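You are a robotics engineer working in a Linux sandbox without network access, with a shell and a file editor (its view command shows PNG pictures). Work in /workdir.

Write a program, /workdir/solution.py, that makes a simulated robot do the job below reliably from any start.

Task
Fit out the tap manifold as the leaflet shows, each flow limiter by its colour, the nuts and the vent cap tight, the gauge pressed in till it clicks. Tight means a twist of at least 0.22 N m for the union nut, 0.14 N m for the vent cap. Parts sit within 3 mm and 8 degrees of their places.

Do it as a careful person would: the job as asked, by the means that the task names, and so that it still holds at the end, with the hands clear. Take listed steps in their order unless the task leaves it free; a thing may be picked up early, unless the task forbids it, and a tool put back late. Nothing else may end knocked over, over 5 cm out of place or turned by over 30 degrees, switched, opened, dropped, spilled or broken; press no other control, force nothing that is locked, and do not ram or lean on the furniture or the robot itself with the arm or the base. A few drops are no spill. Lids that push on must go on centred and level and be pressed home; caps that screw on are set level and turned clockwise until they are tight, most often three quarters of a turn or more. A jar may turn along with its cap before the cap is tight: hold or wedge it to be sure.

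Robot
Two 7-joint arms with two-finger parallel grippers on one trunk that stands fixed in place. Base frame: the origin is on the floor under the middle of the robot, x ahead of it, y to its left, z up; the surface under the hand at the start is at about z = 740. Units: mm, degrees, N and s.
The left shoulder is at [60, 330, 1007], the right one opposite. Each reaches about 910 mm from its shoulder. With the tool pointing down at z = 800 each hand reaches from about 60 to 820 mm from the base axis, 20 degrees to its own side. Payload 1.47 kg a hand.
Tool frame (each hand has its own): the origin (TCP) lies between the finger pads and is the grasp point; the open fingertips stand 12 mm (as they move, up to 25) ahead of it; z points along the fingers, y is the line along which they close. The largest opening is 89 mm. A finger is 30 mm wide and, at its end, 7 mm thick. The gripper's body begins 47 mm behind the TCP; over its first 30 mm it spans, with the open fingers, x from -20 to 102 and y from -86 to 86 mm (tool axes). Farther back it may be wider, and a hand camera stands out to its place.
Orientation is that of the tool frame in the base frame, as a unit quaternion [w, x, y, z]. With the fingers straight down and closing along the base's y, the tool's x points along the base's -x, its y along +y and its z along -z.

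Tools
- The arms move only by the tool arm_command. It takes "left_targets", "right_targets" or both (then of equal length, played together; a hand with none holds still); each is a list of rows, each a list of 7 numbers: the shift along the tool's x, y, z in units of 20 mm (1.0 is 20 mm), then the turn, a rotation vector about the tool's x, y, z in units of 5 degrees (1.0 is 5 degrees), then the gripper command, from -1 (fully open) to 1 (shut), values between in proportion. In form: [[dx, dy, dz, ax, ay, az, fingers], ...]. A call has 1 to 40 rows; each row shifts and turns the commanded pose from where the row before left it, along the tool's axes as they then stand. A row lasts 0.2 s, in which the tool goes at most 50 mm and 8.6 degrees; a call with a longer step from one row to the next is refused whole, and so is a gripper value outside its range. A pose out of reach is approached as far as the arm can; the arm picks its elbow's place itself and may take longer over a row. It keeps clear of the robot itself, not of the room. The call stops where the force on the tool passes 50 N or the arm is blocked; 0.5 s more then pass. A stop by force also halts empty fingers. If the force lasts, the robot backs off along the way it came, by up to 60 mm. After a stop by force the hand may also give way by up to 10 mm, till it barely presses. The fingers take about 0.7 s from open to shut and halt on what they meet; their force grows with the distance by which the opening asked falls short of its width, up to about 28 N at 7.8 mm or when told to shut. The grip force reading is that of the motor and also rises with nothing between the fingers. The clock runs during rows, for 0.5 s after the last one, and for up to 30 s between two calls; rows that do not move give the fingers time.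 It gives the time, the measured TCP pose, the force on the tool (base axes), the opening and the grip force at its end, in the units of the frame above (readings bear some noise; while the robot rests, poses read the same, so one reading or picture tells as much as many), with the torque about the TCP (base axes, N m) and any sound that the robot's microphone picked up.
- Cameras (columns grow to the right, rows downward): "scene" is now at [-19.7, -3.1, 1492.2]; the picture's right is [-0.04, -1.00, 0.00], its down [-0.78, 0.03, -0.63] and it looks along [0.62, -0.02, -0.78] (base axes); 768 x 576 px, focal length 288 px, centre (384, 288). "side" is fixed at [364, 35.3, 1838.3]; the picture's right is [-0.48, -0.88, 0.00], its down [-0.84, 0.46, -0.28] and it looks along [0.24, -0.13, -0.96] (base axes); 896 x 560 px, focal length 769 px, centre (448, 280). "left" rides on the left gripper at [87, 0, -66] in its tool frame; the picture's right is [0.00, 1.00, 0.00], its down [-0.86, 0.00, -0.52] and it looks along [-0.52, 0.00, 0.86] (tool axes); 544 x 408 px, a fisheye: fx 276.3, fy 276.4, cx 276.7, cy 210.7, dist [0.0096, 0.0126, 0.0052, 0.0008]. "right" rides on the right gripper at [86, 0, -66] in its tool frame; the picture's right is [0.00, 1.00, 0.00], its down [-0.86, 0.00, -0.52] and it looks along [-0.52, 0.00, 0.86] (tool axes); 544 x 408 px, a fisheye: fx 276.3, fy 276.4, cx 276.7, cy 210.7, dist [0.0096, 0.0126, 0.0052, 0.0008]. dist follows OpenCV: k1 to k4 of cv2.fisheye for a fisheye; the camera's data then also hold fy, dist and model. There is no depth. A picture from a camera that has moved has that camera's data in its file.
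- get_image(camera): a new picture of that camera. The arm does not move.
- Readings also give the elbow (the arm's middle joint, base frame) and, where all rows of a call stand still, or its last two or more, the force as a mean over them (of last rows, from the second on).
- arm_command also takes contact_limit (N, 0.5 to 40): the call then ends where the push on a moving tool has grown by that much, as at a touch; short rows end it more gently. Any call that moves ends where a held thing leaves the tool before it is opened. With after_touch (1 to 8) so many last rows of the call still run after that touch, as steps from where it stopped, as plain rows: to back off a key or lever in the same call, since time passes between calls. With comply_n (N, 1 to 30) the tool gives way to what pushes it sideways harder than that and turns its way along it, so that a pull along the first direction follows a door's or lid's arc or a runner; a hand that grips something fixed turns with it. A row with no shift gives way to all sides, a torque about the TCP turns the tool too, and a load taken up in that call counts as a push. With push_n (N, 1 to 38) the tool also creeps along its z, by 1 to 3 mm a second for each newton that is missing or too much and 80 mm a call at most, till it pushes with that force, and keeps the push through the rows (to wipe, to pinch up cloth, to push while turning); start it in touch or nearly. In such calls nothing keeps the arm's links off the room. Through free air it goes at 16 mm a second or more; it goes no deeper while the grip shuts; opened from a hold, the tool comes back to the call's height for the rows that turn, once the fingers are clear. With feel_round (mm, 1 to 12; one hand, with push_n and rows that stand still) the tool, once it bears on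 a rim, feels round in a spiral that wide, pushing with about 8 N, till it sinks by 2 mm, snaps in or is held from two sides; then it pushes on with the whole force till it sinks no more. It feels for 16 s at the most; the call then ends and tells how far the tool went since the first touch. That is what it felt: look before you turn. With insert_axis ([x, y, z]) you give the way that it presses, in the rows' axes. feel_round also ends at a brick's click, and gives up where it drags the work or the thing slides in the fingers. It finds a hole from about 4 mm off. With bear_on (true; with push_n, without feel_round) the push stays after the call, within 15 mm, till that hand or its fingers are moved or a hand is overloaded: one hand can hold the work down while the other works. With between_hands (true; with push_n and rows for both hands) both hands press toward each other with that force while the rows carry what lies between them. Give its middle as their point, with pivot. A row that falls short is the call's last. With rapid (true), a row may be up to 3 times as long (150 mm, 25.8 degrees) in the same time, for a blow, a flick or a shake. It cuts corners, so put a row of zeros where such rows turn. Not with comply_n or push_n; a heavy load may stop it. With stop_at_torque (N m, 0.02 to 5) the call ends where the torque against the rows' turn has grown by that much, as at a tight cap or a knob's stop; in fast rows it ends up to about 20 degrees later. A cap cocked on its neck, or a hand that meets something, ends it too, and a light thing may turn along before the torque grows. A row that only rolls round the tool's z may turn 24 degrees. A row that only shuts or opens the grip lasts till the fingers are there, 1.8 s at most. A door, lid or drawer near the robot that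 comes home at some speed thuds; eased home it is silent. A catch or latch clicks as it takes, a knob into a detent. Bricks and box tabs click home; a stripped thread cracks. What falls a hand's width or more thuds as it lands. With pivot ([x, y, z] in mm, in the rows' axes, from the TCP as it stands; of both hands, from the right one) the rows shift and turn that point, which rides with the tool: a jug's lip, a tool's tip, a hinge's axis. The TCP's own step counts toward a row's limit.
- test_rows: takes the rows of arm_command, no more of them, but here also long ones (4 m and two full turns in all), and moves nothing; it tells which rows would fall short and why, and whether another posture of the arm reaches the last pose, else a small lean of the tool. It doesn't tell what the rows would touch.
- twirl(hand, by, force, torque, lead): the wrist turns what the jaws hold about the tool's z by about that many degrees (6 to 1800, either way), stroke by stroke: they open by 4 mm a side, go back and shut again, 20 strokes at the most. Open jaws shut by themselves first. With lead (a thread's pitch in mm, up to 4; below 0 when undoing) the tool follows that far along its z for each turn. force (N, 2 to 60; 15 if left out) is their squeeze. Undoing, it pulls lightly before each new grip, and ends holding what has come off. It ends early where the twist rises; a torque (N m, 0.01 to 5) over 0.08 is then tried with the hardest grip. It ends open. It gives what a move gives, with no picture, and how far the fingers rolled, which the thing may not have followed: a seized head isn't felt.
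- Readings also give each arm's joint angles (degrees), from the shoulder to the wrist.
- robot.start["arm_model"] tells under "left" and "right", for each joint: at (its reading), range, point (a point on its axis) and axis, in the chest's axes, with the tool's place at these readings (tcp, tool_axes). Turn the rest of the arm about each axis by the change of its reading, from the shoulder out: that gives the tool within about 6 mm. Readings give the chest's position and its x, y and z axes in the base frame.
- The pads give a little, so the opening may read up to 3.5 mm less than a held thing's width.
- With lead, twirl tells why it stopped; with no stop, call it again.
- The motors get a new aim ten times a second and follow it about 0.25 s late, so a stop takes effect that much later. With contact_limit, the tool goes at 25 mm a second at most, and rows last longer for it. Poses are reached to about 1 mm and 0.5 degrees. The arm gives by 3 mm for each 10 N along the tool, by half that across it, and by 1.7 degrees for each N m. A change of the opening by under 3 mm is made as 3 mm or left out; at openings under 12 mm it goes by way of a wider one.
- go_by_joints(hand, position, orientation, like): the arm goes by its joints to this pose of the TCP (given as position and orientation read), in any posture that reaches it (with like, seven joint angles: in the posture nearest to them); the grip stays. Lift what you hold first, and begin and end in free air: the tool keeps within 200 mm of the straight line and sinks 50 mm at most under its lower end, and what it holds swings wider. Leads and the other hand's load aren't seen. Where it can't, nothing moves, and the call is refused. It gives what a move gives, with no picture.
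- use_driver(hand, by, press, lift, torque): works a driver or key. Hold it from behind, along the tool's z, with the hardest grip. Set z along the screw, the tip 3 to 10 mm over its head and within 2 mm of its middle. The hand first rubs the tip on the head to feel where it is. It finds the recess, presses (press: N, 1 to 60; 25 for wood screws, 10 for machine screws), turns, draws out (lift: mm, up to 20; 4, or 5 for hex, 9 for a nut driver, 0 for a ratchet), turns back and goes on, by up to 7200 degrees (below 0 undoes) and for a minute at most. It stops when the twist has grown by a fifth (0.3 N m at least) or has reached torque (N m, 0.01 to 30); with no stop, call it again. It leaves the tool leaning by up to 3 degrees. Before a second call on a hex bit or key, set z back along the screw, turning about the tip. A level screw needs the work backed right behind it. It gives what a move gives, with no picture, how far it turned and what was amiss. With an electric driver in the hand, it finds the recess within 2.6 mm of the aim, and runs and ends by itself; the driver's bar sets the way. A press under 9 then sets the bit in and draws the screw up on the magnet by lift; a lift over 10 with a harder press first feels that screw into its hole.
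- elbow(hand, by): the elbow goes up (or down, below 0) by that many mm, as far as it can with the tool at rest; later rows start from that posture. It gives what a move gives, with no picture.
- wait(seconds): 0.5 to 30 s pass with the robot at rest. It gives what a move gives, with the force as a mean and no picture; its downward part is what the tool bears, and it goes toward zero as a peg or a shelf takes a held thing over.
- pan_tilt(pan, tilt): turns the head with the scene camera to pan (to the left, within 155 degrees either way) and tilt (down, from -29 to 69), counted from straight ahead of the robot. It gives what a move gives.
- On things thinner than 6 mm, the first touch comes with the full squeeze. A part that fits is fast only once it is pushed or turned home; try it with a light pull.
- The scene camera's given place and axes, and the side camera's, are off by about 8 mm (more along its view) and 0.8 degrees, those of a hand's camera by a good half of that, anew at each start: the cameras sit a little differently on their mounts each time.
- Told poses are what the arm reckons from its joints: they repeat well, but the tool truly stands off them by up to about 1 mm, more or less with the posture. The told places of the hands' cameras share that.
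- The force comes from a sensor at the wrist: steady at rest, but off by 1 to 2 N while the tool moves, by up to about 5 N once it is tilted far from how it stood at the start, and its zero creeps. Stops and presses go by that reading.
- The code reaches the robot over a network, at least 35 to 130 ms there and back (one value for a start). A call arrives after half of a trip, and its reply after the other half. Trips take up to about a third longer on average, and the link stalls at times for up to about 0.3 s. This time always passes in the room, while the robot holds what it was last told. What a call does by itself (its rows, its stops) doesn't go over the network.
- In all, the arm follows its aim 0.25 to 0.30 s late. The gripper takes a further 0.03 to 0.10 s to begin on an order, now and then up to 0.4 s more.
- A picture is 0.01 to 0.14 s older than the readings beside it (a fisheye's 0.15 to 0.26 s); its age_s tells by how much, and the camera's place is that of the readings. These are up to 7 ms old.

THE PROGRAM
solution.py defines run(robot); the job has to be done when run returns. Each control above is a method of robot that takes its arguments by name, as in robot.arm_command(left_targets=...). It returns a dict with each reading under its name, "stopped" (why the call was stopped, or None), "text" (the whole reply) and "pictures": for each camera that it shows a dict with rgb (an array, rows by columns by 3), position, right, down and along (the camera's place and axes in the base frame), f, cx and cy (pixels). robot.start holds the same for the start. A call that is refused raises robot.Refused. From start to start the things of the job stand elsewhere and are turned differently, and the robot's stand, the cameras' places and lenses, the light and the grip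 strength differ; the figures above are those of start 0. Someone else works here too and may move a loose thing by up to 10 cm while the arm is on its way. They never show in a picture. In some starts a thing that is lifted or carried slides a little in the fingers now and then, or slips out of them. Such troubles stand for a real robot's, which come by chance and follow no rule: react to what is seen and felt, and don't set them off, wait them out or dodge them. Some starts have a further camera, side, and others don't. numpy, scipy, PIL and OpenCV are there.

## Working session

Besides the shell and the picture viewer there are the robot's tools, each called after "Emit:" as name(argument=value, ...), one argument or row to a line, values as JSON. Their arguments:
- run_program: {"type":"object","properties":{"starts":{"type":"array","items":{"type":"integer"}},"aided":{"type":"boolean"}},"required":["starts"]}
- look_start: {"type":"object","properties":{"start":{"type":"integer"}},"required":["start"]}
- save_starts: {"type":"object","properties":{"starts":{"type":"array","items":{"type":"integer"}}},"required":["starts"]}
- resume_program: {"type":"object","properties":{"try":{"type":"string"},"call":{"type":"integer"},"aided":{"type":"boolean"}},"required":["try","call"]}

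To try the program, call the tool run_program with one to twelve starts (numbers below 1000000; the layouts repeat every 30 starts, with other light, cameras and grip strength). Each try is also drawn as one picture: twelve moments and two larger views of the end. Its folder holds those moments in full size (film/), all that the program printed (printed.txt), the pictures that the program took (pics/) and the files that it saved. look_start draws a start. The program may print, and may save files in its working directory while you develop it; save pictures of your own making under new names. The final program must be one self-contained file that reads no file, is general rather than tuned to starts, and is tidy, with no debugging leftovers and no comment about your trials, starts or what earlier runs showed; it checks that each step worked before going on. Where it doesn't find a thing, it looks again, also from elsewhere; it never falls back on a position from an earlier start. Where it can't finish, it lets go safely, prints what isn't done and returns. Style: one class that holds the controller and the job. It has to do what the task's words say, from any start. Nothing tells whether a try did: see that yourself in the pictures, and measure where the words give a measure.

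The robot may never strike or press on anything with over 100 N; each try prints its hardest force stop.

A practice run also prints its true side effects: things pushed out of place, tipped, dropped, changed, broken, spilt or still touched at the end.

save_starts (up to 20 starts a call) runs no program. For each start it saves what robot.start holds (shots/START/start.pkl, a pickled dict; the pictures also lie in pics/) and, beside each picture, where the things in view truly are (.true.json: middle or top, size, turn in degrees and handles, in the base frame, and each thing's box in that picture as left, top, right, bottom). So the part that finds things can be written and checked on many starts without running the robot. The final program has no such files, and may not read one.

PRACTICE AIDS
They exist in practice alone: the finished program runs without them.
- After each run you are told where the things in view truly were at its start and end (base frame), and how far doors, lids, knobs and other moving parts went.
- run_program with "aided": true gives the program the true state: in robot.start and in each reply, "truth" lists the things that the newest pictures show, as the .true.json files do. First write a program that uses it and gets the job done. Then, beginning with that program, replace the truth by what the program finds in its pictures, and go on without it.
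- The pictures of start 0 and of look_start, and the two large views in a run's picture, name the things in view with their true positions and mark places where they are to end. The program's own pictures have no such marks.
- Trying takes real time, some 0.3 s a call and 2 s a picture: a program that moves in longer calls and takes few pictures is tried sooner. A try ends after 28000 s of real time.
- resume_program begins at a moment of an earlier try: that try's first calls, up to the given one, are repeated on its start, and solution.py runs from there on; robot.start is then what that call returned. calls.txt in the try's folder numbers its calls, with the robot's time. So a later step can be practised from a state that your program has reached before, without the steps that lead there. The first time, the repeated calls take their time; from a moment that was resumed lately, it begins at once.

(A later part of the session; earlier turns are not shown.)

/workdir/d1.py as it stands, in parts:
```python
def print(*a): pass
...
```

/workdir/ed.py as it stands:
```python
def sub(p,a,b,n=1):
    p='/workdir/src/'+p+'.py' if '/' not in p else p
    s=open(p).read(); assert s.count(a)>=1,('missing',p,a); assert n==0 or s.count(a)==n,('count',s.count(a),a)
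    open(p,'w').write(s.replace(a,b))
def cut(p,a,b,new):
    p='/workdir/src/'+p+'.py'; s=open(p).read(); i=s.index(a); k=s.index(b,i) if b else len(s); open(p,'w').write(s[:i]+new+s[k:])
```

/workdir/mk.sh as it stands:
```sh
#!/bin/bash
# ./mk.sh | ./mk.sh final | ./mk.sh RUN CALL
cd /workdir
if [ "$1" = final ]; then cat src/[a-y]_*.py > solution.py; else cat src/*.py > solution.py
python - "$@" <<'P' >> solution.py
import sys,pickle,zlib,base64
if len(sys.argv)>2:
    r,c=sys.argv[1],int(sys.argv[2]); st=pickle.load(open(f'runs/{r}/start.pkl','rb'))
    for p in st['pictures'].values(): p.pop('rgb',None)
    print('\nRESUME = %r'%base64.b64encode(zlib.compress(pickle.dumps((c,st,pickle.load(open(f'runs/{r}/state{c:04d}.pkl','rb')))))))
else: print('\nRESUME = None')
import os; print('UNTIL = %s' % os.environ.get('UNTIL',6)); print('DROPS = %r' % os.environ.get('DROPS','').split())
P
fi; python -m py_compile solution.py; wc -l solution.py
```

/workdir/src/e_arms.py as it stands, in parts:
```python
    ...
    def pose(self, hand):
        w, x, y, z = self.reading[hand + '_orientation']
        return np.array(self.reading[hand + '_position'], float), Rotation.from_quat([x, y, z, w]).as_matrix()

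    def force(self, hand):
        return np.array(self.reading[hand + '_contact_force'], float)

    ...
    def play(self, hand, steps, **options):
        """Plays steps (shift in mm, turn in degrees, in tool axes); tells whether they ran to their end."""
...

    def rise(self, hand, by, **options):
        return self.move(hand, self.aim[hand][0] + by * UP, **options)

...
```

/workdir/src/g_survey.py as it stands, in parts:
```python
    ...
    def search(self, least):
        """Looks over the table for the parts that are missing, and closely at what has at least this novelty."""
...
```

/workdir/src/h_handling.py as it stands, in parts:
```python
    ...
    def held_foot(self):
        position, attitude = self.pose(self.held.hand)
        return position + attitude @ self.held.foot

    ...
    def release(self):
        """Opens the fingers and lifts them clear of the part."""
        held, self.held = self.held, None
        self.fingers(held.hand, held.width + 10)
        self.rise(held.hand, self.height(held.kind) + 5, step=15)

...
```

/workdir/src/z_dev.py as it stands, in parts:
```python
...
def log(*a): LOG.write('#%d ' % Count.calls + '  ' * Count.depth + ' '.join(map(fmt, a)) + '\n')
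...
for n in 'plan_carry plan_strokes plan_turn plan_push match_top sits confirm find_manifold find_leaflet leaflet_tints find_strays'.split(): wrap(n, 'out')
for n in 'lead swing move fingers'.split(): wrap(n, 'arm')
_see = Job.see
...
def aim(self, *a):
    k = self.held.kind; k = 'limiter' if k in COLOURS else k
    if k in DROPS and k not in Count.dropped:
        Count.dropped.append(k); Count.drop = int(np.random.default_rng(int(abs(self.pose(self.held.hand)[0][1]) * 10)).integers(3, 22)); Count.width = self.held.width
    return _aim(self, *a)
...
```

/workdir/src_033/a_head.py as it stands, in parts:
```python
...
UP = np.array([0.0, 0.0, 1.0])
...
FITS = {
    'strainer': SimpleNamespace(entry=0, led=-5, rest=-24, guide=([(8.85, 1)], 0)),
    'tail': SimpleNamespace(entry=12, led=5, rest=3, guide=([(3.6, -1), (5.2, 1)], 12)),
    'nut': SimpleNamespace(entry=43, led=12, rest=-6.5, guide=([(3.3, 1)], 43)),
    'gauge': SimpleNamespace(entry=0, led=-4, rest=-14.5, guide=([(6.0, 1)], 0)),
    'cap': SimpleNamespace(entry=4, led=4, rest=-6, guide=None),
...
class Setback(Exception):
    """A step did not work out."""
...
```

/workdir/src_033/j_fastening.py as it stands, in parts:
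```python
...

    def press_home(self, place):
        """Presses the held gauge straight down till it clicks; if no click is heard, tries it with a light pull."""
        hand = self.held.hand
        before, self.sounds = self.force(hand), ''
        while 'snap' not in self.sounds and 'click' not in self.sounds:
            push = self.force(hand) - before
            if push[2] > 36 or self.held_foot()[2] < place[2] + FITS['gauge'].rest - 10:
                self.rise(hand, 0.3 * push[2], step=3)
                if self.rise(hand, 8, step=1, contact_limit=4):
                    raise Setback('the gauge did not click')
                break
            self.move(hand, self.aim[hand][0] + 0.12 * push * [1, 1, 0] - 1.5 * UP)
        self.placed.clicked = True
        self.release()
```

```bash
cd /workdir && for s in 80 82; do sed -n '/press_home/,/install {kind=cap/p' runs/036_start$s/log.txt | cut -c1-200 | sed 's/move [a-z]* \[[^]]*\]//; s/T\[[^]]*\]//' | tail -n +15; done
```

```text
#849      -> True [686.1 224.5 846.7] e[1.  0.2 8.7] F[-2.6, 0.9, 13.1]  op44.9 
#851      -> False [685.6 224.8 847. ] e[-0.4  0.2  0.3] F[2.8, -0.4, 1.6]  op44.9 
#852      -> True [685.8 224.8 846.9] e[-0.4  0.3  1.7] F[0.7, 0.0, 4.3]  op44.9 
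#853      -> True [686.1 224.7 846.9] e[0.  0.3 3.2] F[0.5, 0.0, 5.3]  op44.9 
#854      -> True [686.3 224.6 846.8] e[0.4 0.2 4.5] F[-1.0, 0.2, 7.1]  op44.9 
#855      -> True [686.2 224.6 846.8] e[0.6 0.3 5.9] F[-0.7, 0.6, 9.4]  op44.9 
#856      -> True [686.2 224.6 846.7] e[0.8 0.2 7.3] F[-1.4, 0.7, 10.5]  op44.9 
#857      -> True [686.2 224.6 846.7] e[1.1 0.2 8.7] F[-2.9, 1.1, 13.4]  op44.9 
#859      -> False [685.8 224.7 846.9] e[-0.3  0.1  0.2] F[0.1, -0.3, 3.2]  op44.9 
#860      -> True [686.  224.6 846.9] e[0.1 0.1 1.7] F[0.6, -0.3, 4.2]  op44.9 
#861      -> True [686.2 224.5 846.8] e[0.4 0.1 3.1] F[-0.5, -0.2, 5.8]  op44.9 
#862      -> True [686.1 224.5 846.8] e[0.5 0.2 4.5] F[-0.2, 0.3, 7.7]  op44.9 
#863      -> True [686.1 224.5 846.8] e[0.7 0.2 5.9] F[-0.9, 0.3, 9.2]  op44.9 
#864      -> True [686.1 224.5 846.7] e[1.  0.2 7.3] F[-2.3, 0.7, 12.0]  op44.9 
#865      -> True [686.  224.5 846.7] e[1.3 0.2 8.7] F[-1.3, 0.7, 12.9]  op44.9 
#866      -> True [686.  224.5 846.6] e[ 1.6  0.2 10. ] F[-2.4, 1.1, 15.4]  op44.9 
#868      -> False [685.7 224.7 846.9] e[-0.4  0.2  0.3] F[2.4, -0.5, 3.0]  op44.9 
#869      -> True [685.9 224.6 846.9] e[-0.3  0.2  1.8] F[0.6, -0.1, 4.5]  op44.9 
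#870      -> True [686.2 224.5 846.8] e[0.1 0.2 3.1] F[-0.7, 0.3, 7.2]  op44.9 
#871      -> True [686.1 224.5 846.8] e[0.3 0.2 4.6] F[-0.2, 0.6, 8.0]  op44.9 
#872      -> True [686.1 224.4 846.7] e[0.5 0.1 5.9] F[-1.5, 0.9, 10.9]  op44.9 
#873      -> True [686.1 224.5 846.7] e[0.8 0.1 7.4] F[-2.2, 1.1, 12.2]  op44.9 
#874      -> True [686.  224.5 846.6] e[1.1 0.1 8.7] F[-2.2, 1.5, 14.1]  op44.9 
#875      -> True [686.1 224.5 846.6] e[ 1.7 -0.  10.1] F[-2.5, 1.4, 15.6]  op44.9 
#877      -> False [686.  224.8 847. ] e[-0.1  0.   0.4] F[2.8, 0.0, 2.3]  op44.9 
#878      -> True [686.1 224.7 846.9] e[-0.2 -0.   1.8] F[0.3, 0.2, 5.7]  op44.9 
#879      -> True [686.3 224.6 846.9] e[ 0.2 -0.1  3.2] F[-0.4, 0.7, 7.1]  op44.9 
#880      -> True [686.2 224.6 846.8] e[ 0.3 -0.1  4.6] F[-0.2, 0.9, 9.4]  op44.9 
#881      -> True [686.2 224.6 846.8] e[ 0.5 -0.2  6. ] F[-1.0, 1.1, 10.8]  op44.9 
#882      -> True [686.2 224.6 846.7] e[ 0.8 -0.2  7.4] F[-2.3, 1.7, 13.2]  op44.9 
#883      -> True [686.2 224.7 846.7] e[ 1.2 -0.3  8.8] F[-2.8, 0.8, 14.5]  op44.9 
#885      -> False [686.3 224.7 847. ] e[ 0.2 -0.1  0.4] F[1.0, 0.3, 4.9]  op44.9 
#886      -> True [686.3 224.7 846.9] e[ 0.3 -0.1  1.8] F[0.1, 0.7, 6.0]  op44.9 
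#887      -> True [686.2 224.6 846.9] e[ 0.3 -0.2  3.2] F[1.3, 0.9, 6.5]  op44.9 
#888      -> True [686.2 224.6 846.8] e[ 0.3 -0.2  4.6] F[-0.1, 1.1, 9.2]  op44.9 
#889      -> True [686.2 224.6 846.8] e[ 0.5 -0.3  6. ] F[-0.8, 1.2, 10.8]  op44.9 
#890      -> True [686.2 224.7 846.7] e[ 0.8 -0.3  7.4] F[-2.0, 0.6, 13.1]  op44.9 
#891      -> True [686.2 224.7 846.7] e[ 1.2 -0.3  8.8] F[-3.2, 1.7, 14.9]  op44.9 
#892      -> True [686.1 224.8 846.6] e[ 1.7 -0.3 10.1] F[-2.5, 0.7, 16.4]  op44.9 
#894      -> False [685.9 224.7 846.9] e[-0.1 -0.1  0.3] F[2.8, 0.2, 3.9]  op44.9 
#895      -> True [686.1 224.7 846.9] e[-0.1 -0.1  1.8] F[0.3, 0.3, 5.6]  op44.9 
#896      -> True [686.3 224.6 846.8] e[ 0.3 -0.1  3.1] F[-1.3, 1.0, 8.4]  op44.9 
#897      -> True [686.2 224.6 846.8] e[ 0.5 -0.2  4.6] F[-0.3, 1.0, 9.1]  op44.9 
#898      -> True [686.2 224.6 846.7] e[ 0.7 -0.3  5.9] F[-1.8, 1.5, 11.8]  op44.9 
#899      -> True [686.2 224.7 846.7] e[ 1.1 -0.3  7.4] F[-2.0, 0.5, 12.8]  op44.9 
#900      -> True [686.1 224.7 846.6] e[ 1.4 -0.3  8.7] F[-1.9, 0.8, 15.0]  op44.9 
#901      -> True [686.1 224.7 846.6] e[ 1.8 -0.3 10.1] F[-2.3, 0.8, 16.5]  op44.9 
#903      -> False [686.  224.7 846.9] e[ 0.  -0.1  0.3] F[2.7, 0.3, 4.1]  op44.9 
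#904      -> True [686.2 224.6 846.8] e[ 0.1 -0.2  1.7] F[0.2, 0.6, 7.0]  op44.9 
#905      -> True [686.2 224.6 846.8] e[ 0.2 -0.2  3.2] F[0.7, 0.9, 7.9]  op44.9 
#906      -> True [686.2 224.6 846.7] e[ 0.3 -0.2  4.5] F[-0.8, 1.2, 10.4]  op44.9 
#907      -> True [686.2 224.6 846.7] e[ 0.6 -0.3  5.9] F[-1.3, 0.4, 12.0]  op44.9 
#908      -> True [686.2 224.6 846.6] e[ 0.9 -0.3  7.3] F[-3.0, 1.9, 14.8]  op44.9 
#909      -> True [686.1 224.7 846.6] e[ 1.3 -0.4  8.7] F[-2.1, 1.0, 15.3]  op44.9 
#910      -> True [686.1 224.7 846.5] e[ 1.7 -0.4 10. ] F[-3.1, 1.4, 17.6]  op44.9 
#912      -> False [686.1 224.6 846.9] e[ 0.  -0.2  0.4] F[1.7, 0.7, 5.7]  op44.9 
#913      -> True [686.3 224.5 846.8] e[ 0.2 -0.3  1.8] F[-0.5, 0.9, 7.4]  op44.9 
#914      -> True [686.2 224.5 846.7] e[ 0.3 -0.4  3.1] F[-0.6, 1.2, 9.4]  op44.9 
#915      -> True [686.2 224.5 846.7] e[ 0.6 -0.4  4.6] F[-1.4, 1.5, 10.9]  op44.9 
#916      -> True [686.2 224.6 846.6] e[ 0.9 -0.5  5.9] F[-2.4, 0.8, 13.3]  op44.9 
#917      -> True [686.1 224.7 846.6] e[ 1.3 -0.4  7.4] F[-1.3, 0.8, 14.1]  op44.9 
#918      -> True [686.1 224.7 846.6] e[ 1.6 -0.4  8.8] F[-2.6, 1.0, 16.7]  op44.9 
#919      -> True [686.  224.7 846.5] e[ 1.9 -0.5 10.1] F[-1.6, 1.2, 17.1]  op44.9 
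#920      -> True [686.  224.7 846.5] e[ 2.3 -0.6 11.4] F[-3.0, 1.9, 19.8]  op44.9 
#922      -> False [685.5 224.6 845.4] e[ 0.1 -0.1  0. ] F[2.1, 1.2, 4.8]  op44.9 
#922     release
#924 secure
#927   sits gauge 0 {cost=0.45 hand=left tilt=15 yaw=28.24 goal_yaw=-9.58} -> True
#927 install {kind=cap foot=[ 547.7 -272.5  740. ] axis=[0. 0. 1.] score=0.76} 5
#822      -> True [684.7  75.5 847.3] e[-0.2 -0.1  1.8] F[-0.7, 0.7, 4.3]  op44.5 
#823      -> True [685.   75.3 847.2] e[ 0.2 -0.4  3.2] F[-1.0, 0.7, 5.1]  op44.5 
#824      -> True [685.   75.5 847.1] e[ 0.3 -0.2  4.5] F[-0.4, 0.2, 7.1]  op44.5 
#825      -> True [685.   75.5 847.1] e[ 0.3 -0.2  5.9] F[-1.2, 0.4, 8.5]  op44.5 
#826      -> True [685.   75.5 847.1] e[ 0.4 -0.2  7.4] F[-2.7, 1.3, 11.2]  op44.5 
#827      -> True [685.   75.5 847.1] e[ 0.7 -0.3  8.8] F[-3.5, 1.5, 12.6]  op44.5 
#828      -> True [685.   75.5 847. ] e[ 1.1 -0.5 10.1] F[-4.9, 2.3, 15.0]  op44.5 
#830      -> False [684.6  75.6 847.3] e[-0.3  0.1  0.3] F[-0.5, 0.5, 3.2]  op44.5 
#831      -> True [684.8  75.5 847.2] e[-0.1 -0.   1.7] F[-0.7, 0.9, 4.3]  op44.5 
#832      -> True [685.1  75.4 847.2] e[ 0.3 -0.2  3.2] F[-1.8, 1.3, 6.9]  op44.5 
#833      -> True [685.   75.4 847.1] e[ 0.4 -0.3  4.5] F[-1.0, 1.2, 7.7]  op44.5 
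#834      -> True [685.   75.5 847.1] e[ 0.5 -0.3  5.9] F[-1.8, 0.8, 9.9]  op44.5 
#835      -> True [685.   75.5 847.1] e[ 0.7 -0.4  7.4] F[-2.6, 1.2, 11.4]  op44.5 
#836      -> True [685.   75.5 847. ] e[ 0.9 -0.5  8.7] F[-4.2, 1.9, 13.9]  op44.5 
#838      -> False [684.6  75.6 847.3] e[-0.3  0.1  0.3] F[0.8, 0.1, 3.2]  op44.5 
#839      -> True [684.7  75.5 847.2] e[-0.3  0.   1.7] F[-0.7, 0.8, 5.7]  op44.5 
#840      -> True [685.   75.3 847.1] e[ 0.  -0.2  3.1] F[-1.4, 1.0, 7.1]  op44.5 
#841      -> True [685.   75.4 847.1] e[ 0.2 -0.2  4.5] F[-1.0, 1.2, 9.0]  op44.5 
#842      -> True [685.   75.5 847.1] e[ 0.3 -0.2  5.9] F[-1.6, 0.7, 10.3]  op44.5 
#843      -> True [685.   75.5 847. ] e[ 0.4 -0.3  7.3] F[-3.0, 1.4, 12.7]  op44.5 
#844      -> True [685.   75.5 847. ] e[ 0.8 -0.4  8.7] F[-3.7, 1.7, 14.0]  op44.5 
#846      -> False [684.6  75.6 847.2] e[-0.3  0.1  0.2] F[0.9, -0.2, 3.8]  op44.5 
#847      -> True [684.8  75.5 847.2] e[-0.2  0.1  1.7] F[-0.9, 0.6, 5.6]  op44.5 
#848      -> True [685.   75.3 847.1] e[ 0.1 -0.2  3.1] F[-1.5, 0.8, 6.8]  op44.5 
#849      -> True [685.   75.4 847.1] e[ 0.2 -0.1  4.5] F[-1.5, 1.2, 9.0]  op44.5 
#850      -> True [685.   75.4 847.1] e[ 0.4 -0.2  5.9] F[-2.1, 1.6, 10.3]  op44.5 
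#851      -> True [685.   75.5 847. ] e[ 0.6 -0.3  7.3] F[-3.1, 1.2, 12.5]  op44.5 
#852      -> True [684.9  75.5 847. ] e[ 0.8 -0.4  8.7] F[-1.7, 0.8, 12.8]  op44.5 
#853      -> True [684.9  75.5 846.9] e[ 1.  -0.5 10. ] F[-3.2, 1.3, 15.6]  op44.5 
#855      -> False [684.6  75.6 847.2] e[-0.3  0.1  0.3] F[0.7, 0.1, 4.2]  op44.5 
#856      -> True [684.8  75.6 847.2] e[-0.2  0.1  1.8] F[-0.9, 0.7, 5.5]  op44.5 
#857      -> True [685.1  75.5 847.1] e[ 0.2 -0.   3.2] F[-0.5, -0.4, 7.3]  op44.5 
#858      -> True [685.1  75.4 847.1] e[ 0.2 -0.   4.6] F[-1.2, 1.0, 8.8]  op44.5 
#859      -> True [685.1  75.4 847. ] e[ 0.3 -0.1  5.9] F[-2.5, 1.7, 11.2]  op44.5 
#860      -> True [685.1  75.5 847. ] e[ 0.6 -0.2  7.4] F[-3.4, 1.2, 12.6]  op44.5 
#861      -> True [685.   75.6 847. ] e[ 0.9 -0.2  8.8] F[-2.4, 0.9, 14.0]  op44.5 
#862      -> True [684.9  75.6 846.9] e[ 1.  -0.3 10.1] F[-3.1, 1.4, 15.6]  op44.5 
#864      -> False [684.8  75.9 847.2] e[-0.2  0.3  0.3] F[0.8, -0.6, 3.5]  op44.5 
#865      -> True [685.1  75.7 847.1] e[-0.   0.2  1.7] F[-0.9, 0.8, 6.3]  op44.5 
#866      -> True [685.2  75.6 847.1] e[0.2 0.  3.2] F[-0.4, 0.8, 7.4]  op44.5 
#867      -> True [685.2  75.6 847.1] e[ 0.2 -0.   4.6] F[-1.8, 1.3, 9.8]  op44.5 
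#868      -> True [685.2  75.6 847. ] e[ 0.4 -0.1  5.9] F[-2.7, 1.8, 11.4]  op44.5 
#869      -> True [685.2  75.7 847. ] e[ 0.7 -0.2  7.4] F[-3.9, 1.4, 13.6]  op44.5 
#870      -> True [685.1  75.7 847. ] e[ 1.  -0.3  8.8] F[-2.5, 1.0, 14.1]  op44.5 
#871      -> True [685.1  75.7 846.9] e[ 1.3 -0.4 10.1] F[-3.9, 1.8, 17.0]  op44.5 
#873      -> False [684.9  75.9 847.1] e[-0.1  0.2  0.2] F[0.5, -0.4, 5.2]  op44.5 
#874      -> True [685.2  75.8 847.1] e[0.1 0.2 1.7] F[-1.3, 0.8, 6.8]  op44.5 
#875      -> True [685.2  75.8 847.1] e[0.2 0.1 3.2] F[-1.2, 0.3, 8.6]  op44.5 
#876      -> True [685.2  75.7 847. ] e[0.4 0.  4.5] F[-1.7, 0.5, 9.9]  op44.5 
#877      -> True [685.2  75.7 847. ] e[ 0.5 -0.   5.9] F[-3.1, 1.0, 12.4]  op44.5 
#878      -> True [685.2  75.7 847. ] e[ 0.9 -0.1  7.4] F[-4.2, 1.5, 13.8]  op44.5 
#879      -> True [685.1  75.7 846.9] e[ 1.2 -0.2  8.7] F[-3.4, 1.3, 15.8]  op44.5 
#880      -> True [685.1  75.7 846.9] e[ 1.6 -0.3 10.1] F[-4.0, 1.7, 16.9]  op44.5 
#882      -> False [684.8  76.1 847.1] e[-0.1  0.4  0.2] F[0.4, -0.6, 5.2]  op44.5 
#883      -> True [684.8  76.  847.1] e[-0.2  0.4  1.7] F[-0.6, 0.5, 7.4]  op44.5 
#884      -> True [684.9  75.9 847. ] e[-0.   0.3  3.1] F[-1.1, 0.7, 8.8]  op44.5 
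#885      -> True [685.1  75.9 847. ] e[0.3 0.2 4.5] F[-2.4, 0.6, 11.5]  op44.5 
#886      -> True [685.1  75.8 847. ] e[0.5 0.1 5.9] F[-3.4, 1.0, 12.7]  op44.5 
#887      -> True [685.   75.8 847. ] e[0.8 0.  7.4] F[-2.1, 0.8, 13.4]  op44.5 
#888      -> True [685.   75.8 846.9] e[ 1.  -0.1  8.7] F[-3.3, 1.2, 15.8]  op44.5 
#889      -> True [685.   75.8 846.9] e[ 1.4 -0.2 10.1] F[-4.2, 1.6, 17.1]  op44.5 
#890      -> True [684.8  75.8 846.8] e[ 1.7 -0.3 11.4] F[-3.7, 1.7, 19.2]  op44.5 
#892      -> False [684.9  76.  845.9] e[0.1 0.  0. ] F[0.8, -1.2, 4.7]  op44.5 
#892     release
#894 secure
#897   sits gauge 0 {cost=0.01 hand=left tilt=15 yaw=-8.00 goal_yaw=-22.20} -> True
#897 install {kind=cap foot=[ 735.3 -315.9  740. ] axis=[0. 0. 1.] score=0.75} 5
```

View /workdir/tmp/s.png

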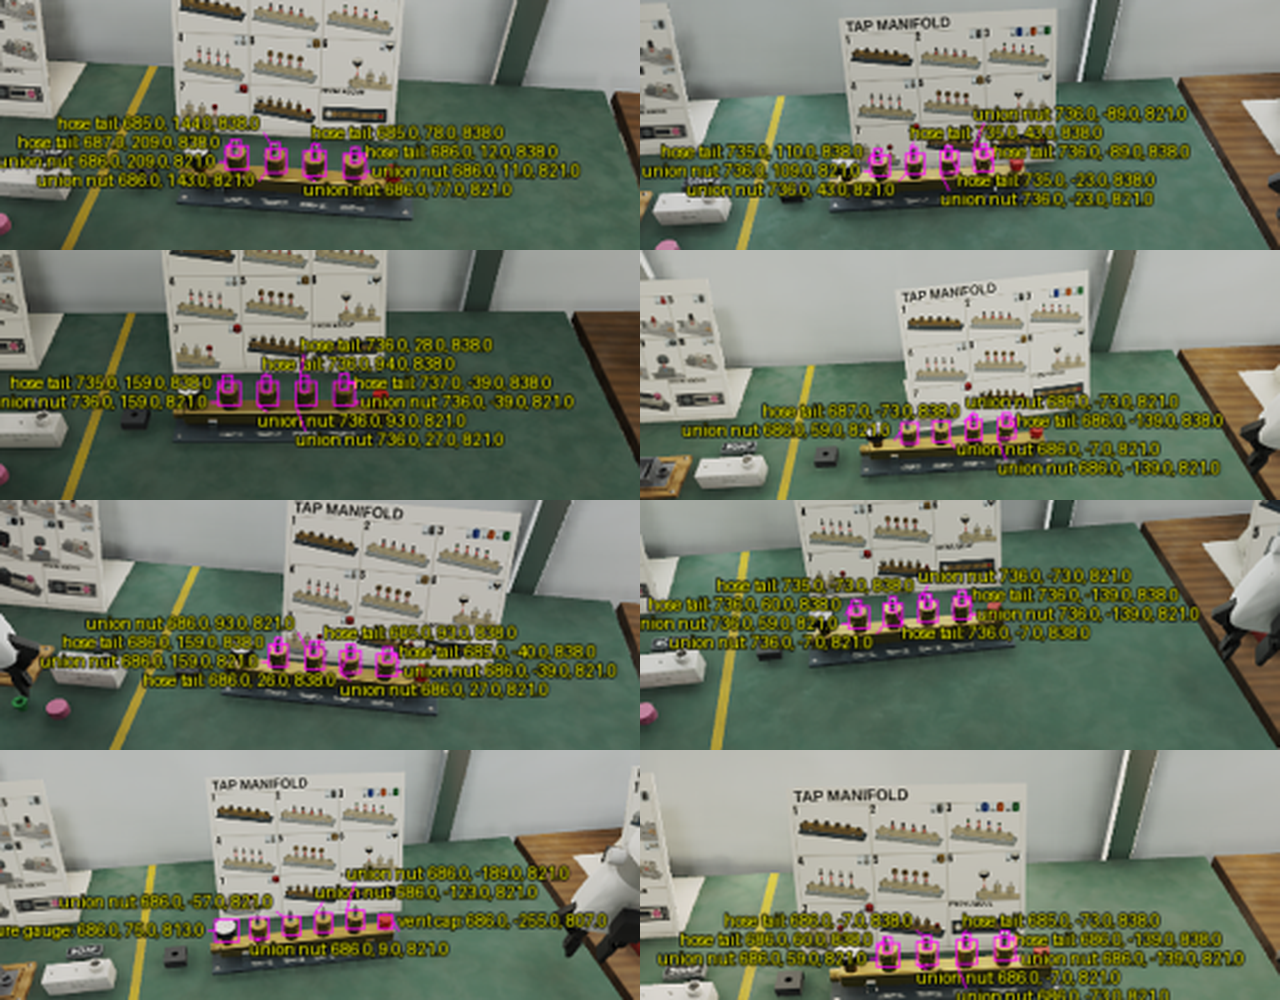

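```bash
cd /workdir && python - <<'E'
from ed import *
s=open('src/j_fastening.py').read()
i=s.index('    def press_home(self, place):')
s=s[:i]+'''    def press_home(self, place):
        """Presses the held gauge straight down till it clicks; if no click is heard, tries it with a light pull."""
        hand, lowest = self.held.hand, place[2] + FITS['gauge'].rest - 10
        before, self.sounds = self.force(hand), ''
        for _ in range(40):
            push, heard = self.force(hand) - before, 'snap' in self.sounds or 'click' in self.sounds
            if heard or push[2] > 36 or self.held_foot()[2] < lowest:
                break
            self.nudge(hand, 0.12 * push * [1, 1, 0] - 1.5 * UP)
        self.nudge(hand, self.pose(hand)[0] - self.aim[hand][0])
        if not heard and self.rise(hand, 8, step=1, contact_limit=4):
            raise Setback('the gauge did not click')
        self.placed.clicked = True
        self.release()

'''
open('src/j_fastening.py','w').write(s)
sub('e_arms','''    def rise(self, hand, by, **options):
''','''    def nudge(self, hand, shift):
        """Shifts the aim by one row, however far the tool follows: what it does not follow becomes a push."""
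        position, attitude = self.aim[hand]
        if self.play(hand, [(shift @ attitude, (0, 0, 0))]):
            self.aim[hand] = position + shift, attitude

    def rise(self, hand, by, **options):
''')
sub('z_dev',"'lead swing move fingers'","'lead swing move fingers nudge'")
E
grep -h "heard: snap" runs/0[23]*/log.txt | grep -o "F\[[^]]*\]" | tr '\n' ' ' | cut -c1-900; echo; grep -n "install {kind=gauge" runs/036_start80/log.txt | cut -c1-60; for r in runs/03[236]*; do echo -n "${r:5} $(sed -n '/press_home/,/release/p' $r/log.txt | wc -l); "; done
```

```text
F[-1.3, -0.5, 18.0] F[-3.8, 2.8, 21.2] F[-3.3, 1.0, 18.4] F[-5.5, 0.8, 17.9] F[-4.3, 1.9, 20.0] F[-5.0, 2.0, 19.6] F[-4.1, 1.7, 20.4] F[-5.3, 2.7, 20.3] F[-3.6, -1.0, 21.0] F[-2.9, -0.1, 20.2] F[-3.7, 3.2, 16.7] F[-5.5, 1.8, 19.3] F[-3.1, 0.6, 17.0] F[-4.5, 2.3, 21.7] F[-4.6, 1.7, 21.6] F[-3.1, 0.7, 20.3] F[-1.8, 1.4, 19.4] F[-3.4, 0.4, 19.4] F[-4.6, 3.9, 21.4] F[-5.1, 0.9, 19.1] F[-3.6, 0.1, 18.9] F[-3.0, 0.7, 20.8] F[-5.0, 1.7, 20.7] F[-3.7, 2.3, 18.5] F[-0.3, -0.2, 3.2] F[-3.5, 2.4, 18.1] F[-4.5, -0.9, 20.2] F[-5.7, 2.0, 16.5] F[-5.7, 1.6, 18.0] F[-3.7, 1.2, 19.5] F[-6.5, 4.1, 19.7] F[-4.6, 2.3, 18.3] F[-4.9, 1.0, 18.3] F[-3.4, 3.8, 20.5] F[-4.4, 1.0, 18.2] F[-4.3, 0.8, 18.2] F[-5.9, 0.5, 18.2] F[-5.6, 0.5, 18.0] F[-4.5, 1.7, 18.1] F[-5.7, 1.1, 17.5] F[-4.0, 0.7, 20.8] F[0.9, 0.0, 15.4] 

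400:#810 install {kind=gauge foot=[767.4 382.6 740. ] axis=[
032_start73 75; 032_start74 14; 032_start75 46; 032_start76 67; 032_start78 70; 032_start79 31; 032_start93 14; 032_start94 21; 033_start26 101; 033_start27 0; 033_start28 13; 033_start29 13; 033_start30 14; 033_start31 13; 033_start32 0; 033_start35 65; 036_start70 62; 036_start71 13; 036_start72 114; 036_start77 75; 036_start80 80; 036_start81 15; 036_start82 78; 036_start83 22; 
```

```bash
cd /workdir && ./mk.sh 036_start80 810
```

```text
1755 solution.py
```

Emit:
resume_program(
  try="036_start80",
  call=810,
  aided=true,
)

```text
start 80: the program ran to its end; ended at 1409 s after 147 calls; force stops 0; side effects: none; picture: runs/037_start80/film.png
truly, at the start (base frame, mm): mesh strainer middle [820.0, 246.0, 750.0], turned -82.0 degrees; green flow limiter middle [485.0, -81.0, 748.0], turned 171.0 degrees; hose tail middle [532.0, 82.0, 760.0], turned 150.0 degrees; mesh strainer middle [473.0, 346.0, 750.0], turned -147.0 degrees; orange flow limiter middle [408.0, -276.0, 748.0], turned 34.0 degrees; hose tail middle [535.0, 270.0, 760.0], turned 67.0 degrees; mesh strainer middle [566.0, -46.0, 750.0], turned 43.0 degrees; blue flow limiter middle [384.0, -51.0, 748.0], turned 39.0 degrees; hose tail middle [564.0, 218.0, 760.0], turned -47.0 degrees; mesh strainer middle [791.0, 200.0, 750.0], turned -140.0 degrees; green flow limiter middle [496.0, -269.0, 748.0], turned 63.0 degrees; hose tail middle [589.0, 123.0, 760.0], turned -113.0 degrees; union nut middle [598.0, 11.0, 752.0], turned 27.0 degrees; union nut middle [529.0, 9.0, 752.0], turned 143.0 degrees; union nut middle [534.0, -123.0, 752.0], turned -121.0 degrees; union nut middle [584.0, -208.0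, 752.0], turned 101.0 degrees
truly, at the end (base frame, mm): mesh strainer middle [686.0, 93.0, 801.0], turned -84.0 degrees; green flow limiter middle [686.0, 159.0, 819.0], turned -161.0 degrees; hose tail middle [685.0, -40.0, 838.0], turned 131.0 degrees; mesh strainer middle [686.0, 159.0, 801.0], turned 29.0 degrees; orange flow limiter middle [686.0, 93.0, 819.0], turned 73.0 degrees; hose tail middle [686.0, 159.0, 838.0], turned 61.0 degrees; mesh strainer middle [686.0, -39.0, 801.0], turned 42.0 degrees; blue flow limiter middle [686.0, 27.0, 819.0], turned 48.0 degrees; hose tail middle [685.0, 93.0, 838.0], turned -56.0 degrees; mesh strainer middle [686.0, 27.0, 801.0], turned -90.0 degrees; green flow limiter middle [686.0, -39.0, 819.0], turned 87.0 degrees; hose tail middle [686.0, 26.0, 838.0], turned -124.0 degrees; union nut middle [686.0, 159.0, 821.0], turned 56.0 degrees; union nut middle [686.0, 93.0, 821.0], turned 118.0 degrees; union nut middle [686.0, 27.0, 821.0], turned -109.0 degrees; union nut middle [686.0, -39.0, 821.0], turned 101.0 degrees
The manifold is fitted out.
```

```bash
cd /workdir && sed -n '/press_home/,/install {kind=cap/p' runs/037_start80/log.txt | cut -c1-200 | sed 's/nudge [a-z]* //; s/T\[[^]]*\]//'
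```

```text
#829   press_home [686.7 224.  806.5]
#830     [ 0.   0.  -1.5] -> None [685.6 224.1 854.4] e[ 0.2  0.1 -0.2] F[1.1, 0.1, 0.4]  op44.9 
#831     [ 0.   0.  -1.5] -> None [685.6 224.1 853.6] e[0.1 0.1 0.5] F[1.0, 0.3, -0.1]  op44.9 
#832     [ 0.   0.  -1.5] -> None [685.7 223.9 852.1] e[ 0.2 -0.2  0.5] F[1.2, -0.1, -0.2]  op44.9 
#833     [ 0.  -0.  -1.5] -> None [685.9 224.  850.7] e[ 0.4 -0.   0.6] F[1.3, -0.3, -0.2]  op44.9 
#834     [ 0.  -0.  -1.5] -> None [685.8 224.2 849.2] e[0.2 0.2 0.6] F[1.2, 0.0, 0.0]  op44.9 
#835     [ 0.  -0.  -1.5] -> None [685.7 224.1 847.2] e[0.1 0.1 0.1] F[0.9, 0.0, -0.2]  op44.9 
#836     [ 0.  -0.  -1.5] -> None [685.7 224.2 847.1] e[0.1 0.2 1.5] F[0.3, 0.3, 2.2]  op44.9 
#837     [-0.1  0.  -1.5] -> None [685.8 224.2 847. ] e[0.3 0.2 2.9] F[-0.2, 0.3, 3.7]  op44.9 
#838     [-0.1  0.  -1.5] -> None [685.8 224.2 846.9] e[0.4 0.2 4.3] F[-1.7, 0.7, 6.7]  op44.9 
#839     [-0.3  0.1 -1.5] -> None [685.7 224.2 846.9] e[0.6 0.1 5.8] F[-0.5, 1.0, 7.1]  op44.9 
#840     [-0.2  0.1 -1.5] -> None [685.7 224.2 846.9] e[0.8 0.  7.3] F[-2.0, 1.2, 10.3]  op44.9 
#841     [-0.3  0.1 -1.5] -> None [685.7 224.2 846.8] e[ 1.1 -0.1  8.7] F[-2.7, 1.3, 11.5]  op44.9 
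#842     [-0.4  0.1 -1.5] -> None [685.8 224.3 846.8] e[ 1.7 -0.2 10.2] F[-5.0, 1.4, 14.5]  op44.9 
#843     [-0.7  0.2 -1.5] -> None [685.7 224.4 846.8] e[ 2.3 -0.2 11.7] F[-3.2, 0.7, 14.6]  op44.9 
#844     [-0.5  0.1 -1.5] -> None [685.6 224.4 846.7] e[ 2.7 -0.3 13.1] F[-2.8, 0.7, 16.1]  op44.9 
#845     [-0.4  0.1 -1.5] -> None [685.7 224.4 846.7] e[ 3.2 -0.4 14.6] F[-3.5, 1.0, 17.6]  op44.9 
#846     [-0.5  0.1 -1.5] -> None [685.7 224.4 846.7] e[ 3.7 -0.5 16.1] F[-3.0, 1.2, 19.3]  op44.9 
#847     [-0.5  0.1 -1.5] -> None [685.3 224.4 845.6] e[ 3.8 -0.6 16.5] F[-4.1, 1.2, 20.4]  op44.9 ['heard: snap']
#848     [ 3.8 -0.6 16.5] -> None [685.5 224.4 845.6] e[0.2 0.  0. ] F[1.6, 0.0, 1.0]  op44.9 
#848     release
#850 secure
#853   sits gauge 0 {cost=0.45 hand=left tilt=15 yaw=28.24 goal_yaw=-9.58} -> True
#853 install {kind=cap foot=[ 547.7 -272.5  740. ] axis=[0. 0. 1.] score=0.76} 5
```

```bash
cd /workdir && cat > scan.py <<'E'
import sys,glob,re,collections,numpy as np
for r in sorted(sum((glob.glob('runs/'+a+'*') for a in sys.argv[1:]),[])):
    stack={}; mx=collections.defaultdict(float); stops=collections.Counter(); calls=[]; falses=collections.Counter()
    for l in open(r+'/log.txt'):
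        m=re.match(r'#(\d+) ( *)(\w+)',l)
        if not m: continue
        d=len(m[2])//2
        if '->' not in l and m[3][0].islower() and m[3] not in('stock','calibrate'): stack={k:v for k,v in stack.items() if k<d}; stack[d]=m[3]
        f=re.search(r'F\[([^]]*)\]',l); ph=stack.get(d-1,'-')
        if f:
            mx[ph]=max(mx[ph],np.linalg.norm(eval(f[1])))
            if 'STOP' in l and m[3]!='lead' and ph not in('screw_tight',): stops[ph]+=1
        if m[3]=='ENTERED':
            c=int(re.search(r'calls (\d+)',l)[1])
            if c>6: calls.append(l.split()[3][:3]+str(c))
        if m[3] in('sits','confirm') and l.strip().endswith('False'): falses[m[3]]+=1
    print(r[5:],' '.join('%s=%.0f'%(k,v) for k,v in mx.items() if v>6),'| stops',dict(stops),'| long',calls,dict(falses))
E
python scan.py 032 036
```

```text
032_start73 start_thread=6 screw_tight=7 press_home=20 | stops {'start_thread': 2} | long ['str22'] {}
032_start74 screw_tight=7 press_home=19 | stops {} | long [] {'sits': 1}
032_start75 screw_tight=7 press_home=17 | stops {} | long [] {}
032_start76 screw_tight=6 press_home=19 | stops {} | long [] {}
032_start78 screw_tight=7 press_home=21 | stops {} | long ['str10'] {}
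032_start79 press_home=18 | stops {} | long [] {}
032_start93 press_home=19 | stops {'start_thread': 1} | long [] {'confirm': 1}
032_start94 start_thread=7 press_home=20 | stops {'start_thread': 1} | long [] {}
036_start70 screw_tight=6 press_home=19 | stops {} | long [] {'confirm': 1}
036_start71 screw_tight=8 press_home=19 | stops {} | long [] {'confirm': 1}
036_start72 screw_tight=7 press_home=19 | stops {'start_thread': 2} | long [] {}
036_start77 start_thread=8 press_home=18 | stops {'start_thread': 1} | long [] {}
036_start80 screw_tight=7 press_home=20 | stops {} | long [] {'sits': 1}
036_start81 screw_tight=9 press_home=21 | stops {'start_thread': 1} | long [] {}
036_start82 press_home=20 | stops {} | long [] {}
036_start83 screw_tight=8 press_home=16 | stops {'start_thread': 1} | long [] {}
```

```bash
cd /workdir && for s in 036_start72 036_start77; do grep -A4 "start_thread" runs/$s/log.txt | grep -B2 "swing.*STOP" | cut -c1-260 | sed 's/T\[[^]]*\]//' | head -6; done; grep -h -B1 -A22 "enter " runs/032_start73/log.txt | awk '/ENTERED/ && /calls 22/ {print prev; print} {prev=prev"\n"$0; if (/enter /) prev=$0}' | cut -c1-180 | sed 's/T\[[^]]*\]//' | head -24
```

```text
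#194   enter [687.5 159.4 815. ] 37.92
#199     lead [687.  159.1 810. ] -> False [675.7 151.2 848.9] e[0. 0. 0.] F[0.3, -0.3, -0.3]  op15.6 STOP the force on the tool changed by as much as was asked;
#203     lead [686.4 158.6 810. ] -> False [675.1 150.4 848.6] e[0. 0. 0.] F[-0.7, -0.6, -0.3]  op15.2 STOP the force on the tool changed by as much as was asked
#207     lead [686.5 159.7 810. ] -> False [675.4 151.7 850. ] e[0. 0. 0.] F[-0.1, -0.2, 0.3]  op15.2 STOP the force on the tool changed by as much as was asked
#211     lead [687.6 159.6 810. ] -> False [677.1 151.5 850.6] e[0. 0. 0.] F[-0.1, -0.1, 0.1]  op15.2 STOP the force on the tool changed by as much as was asked; 
#215     lead [687.5 158.4 810. ] -> False [676.6 150.  850.2] e[0. 0. 0.] F[0.0, -0.2, 0.2]  op15.2 STOP the force on the tool changed by as much as was asked;
#216   ENTERED right strainer [-4.7  0.7  0. ] calls 22 drift [-1.1  0.3  0. ]
```

```bash
cd /workdir && DROPS="strainer limiter tail nut cap" ./mk.sh
```

```text
1755 solution.py
```

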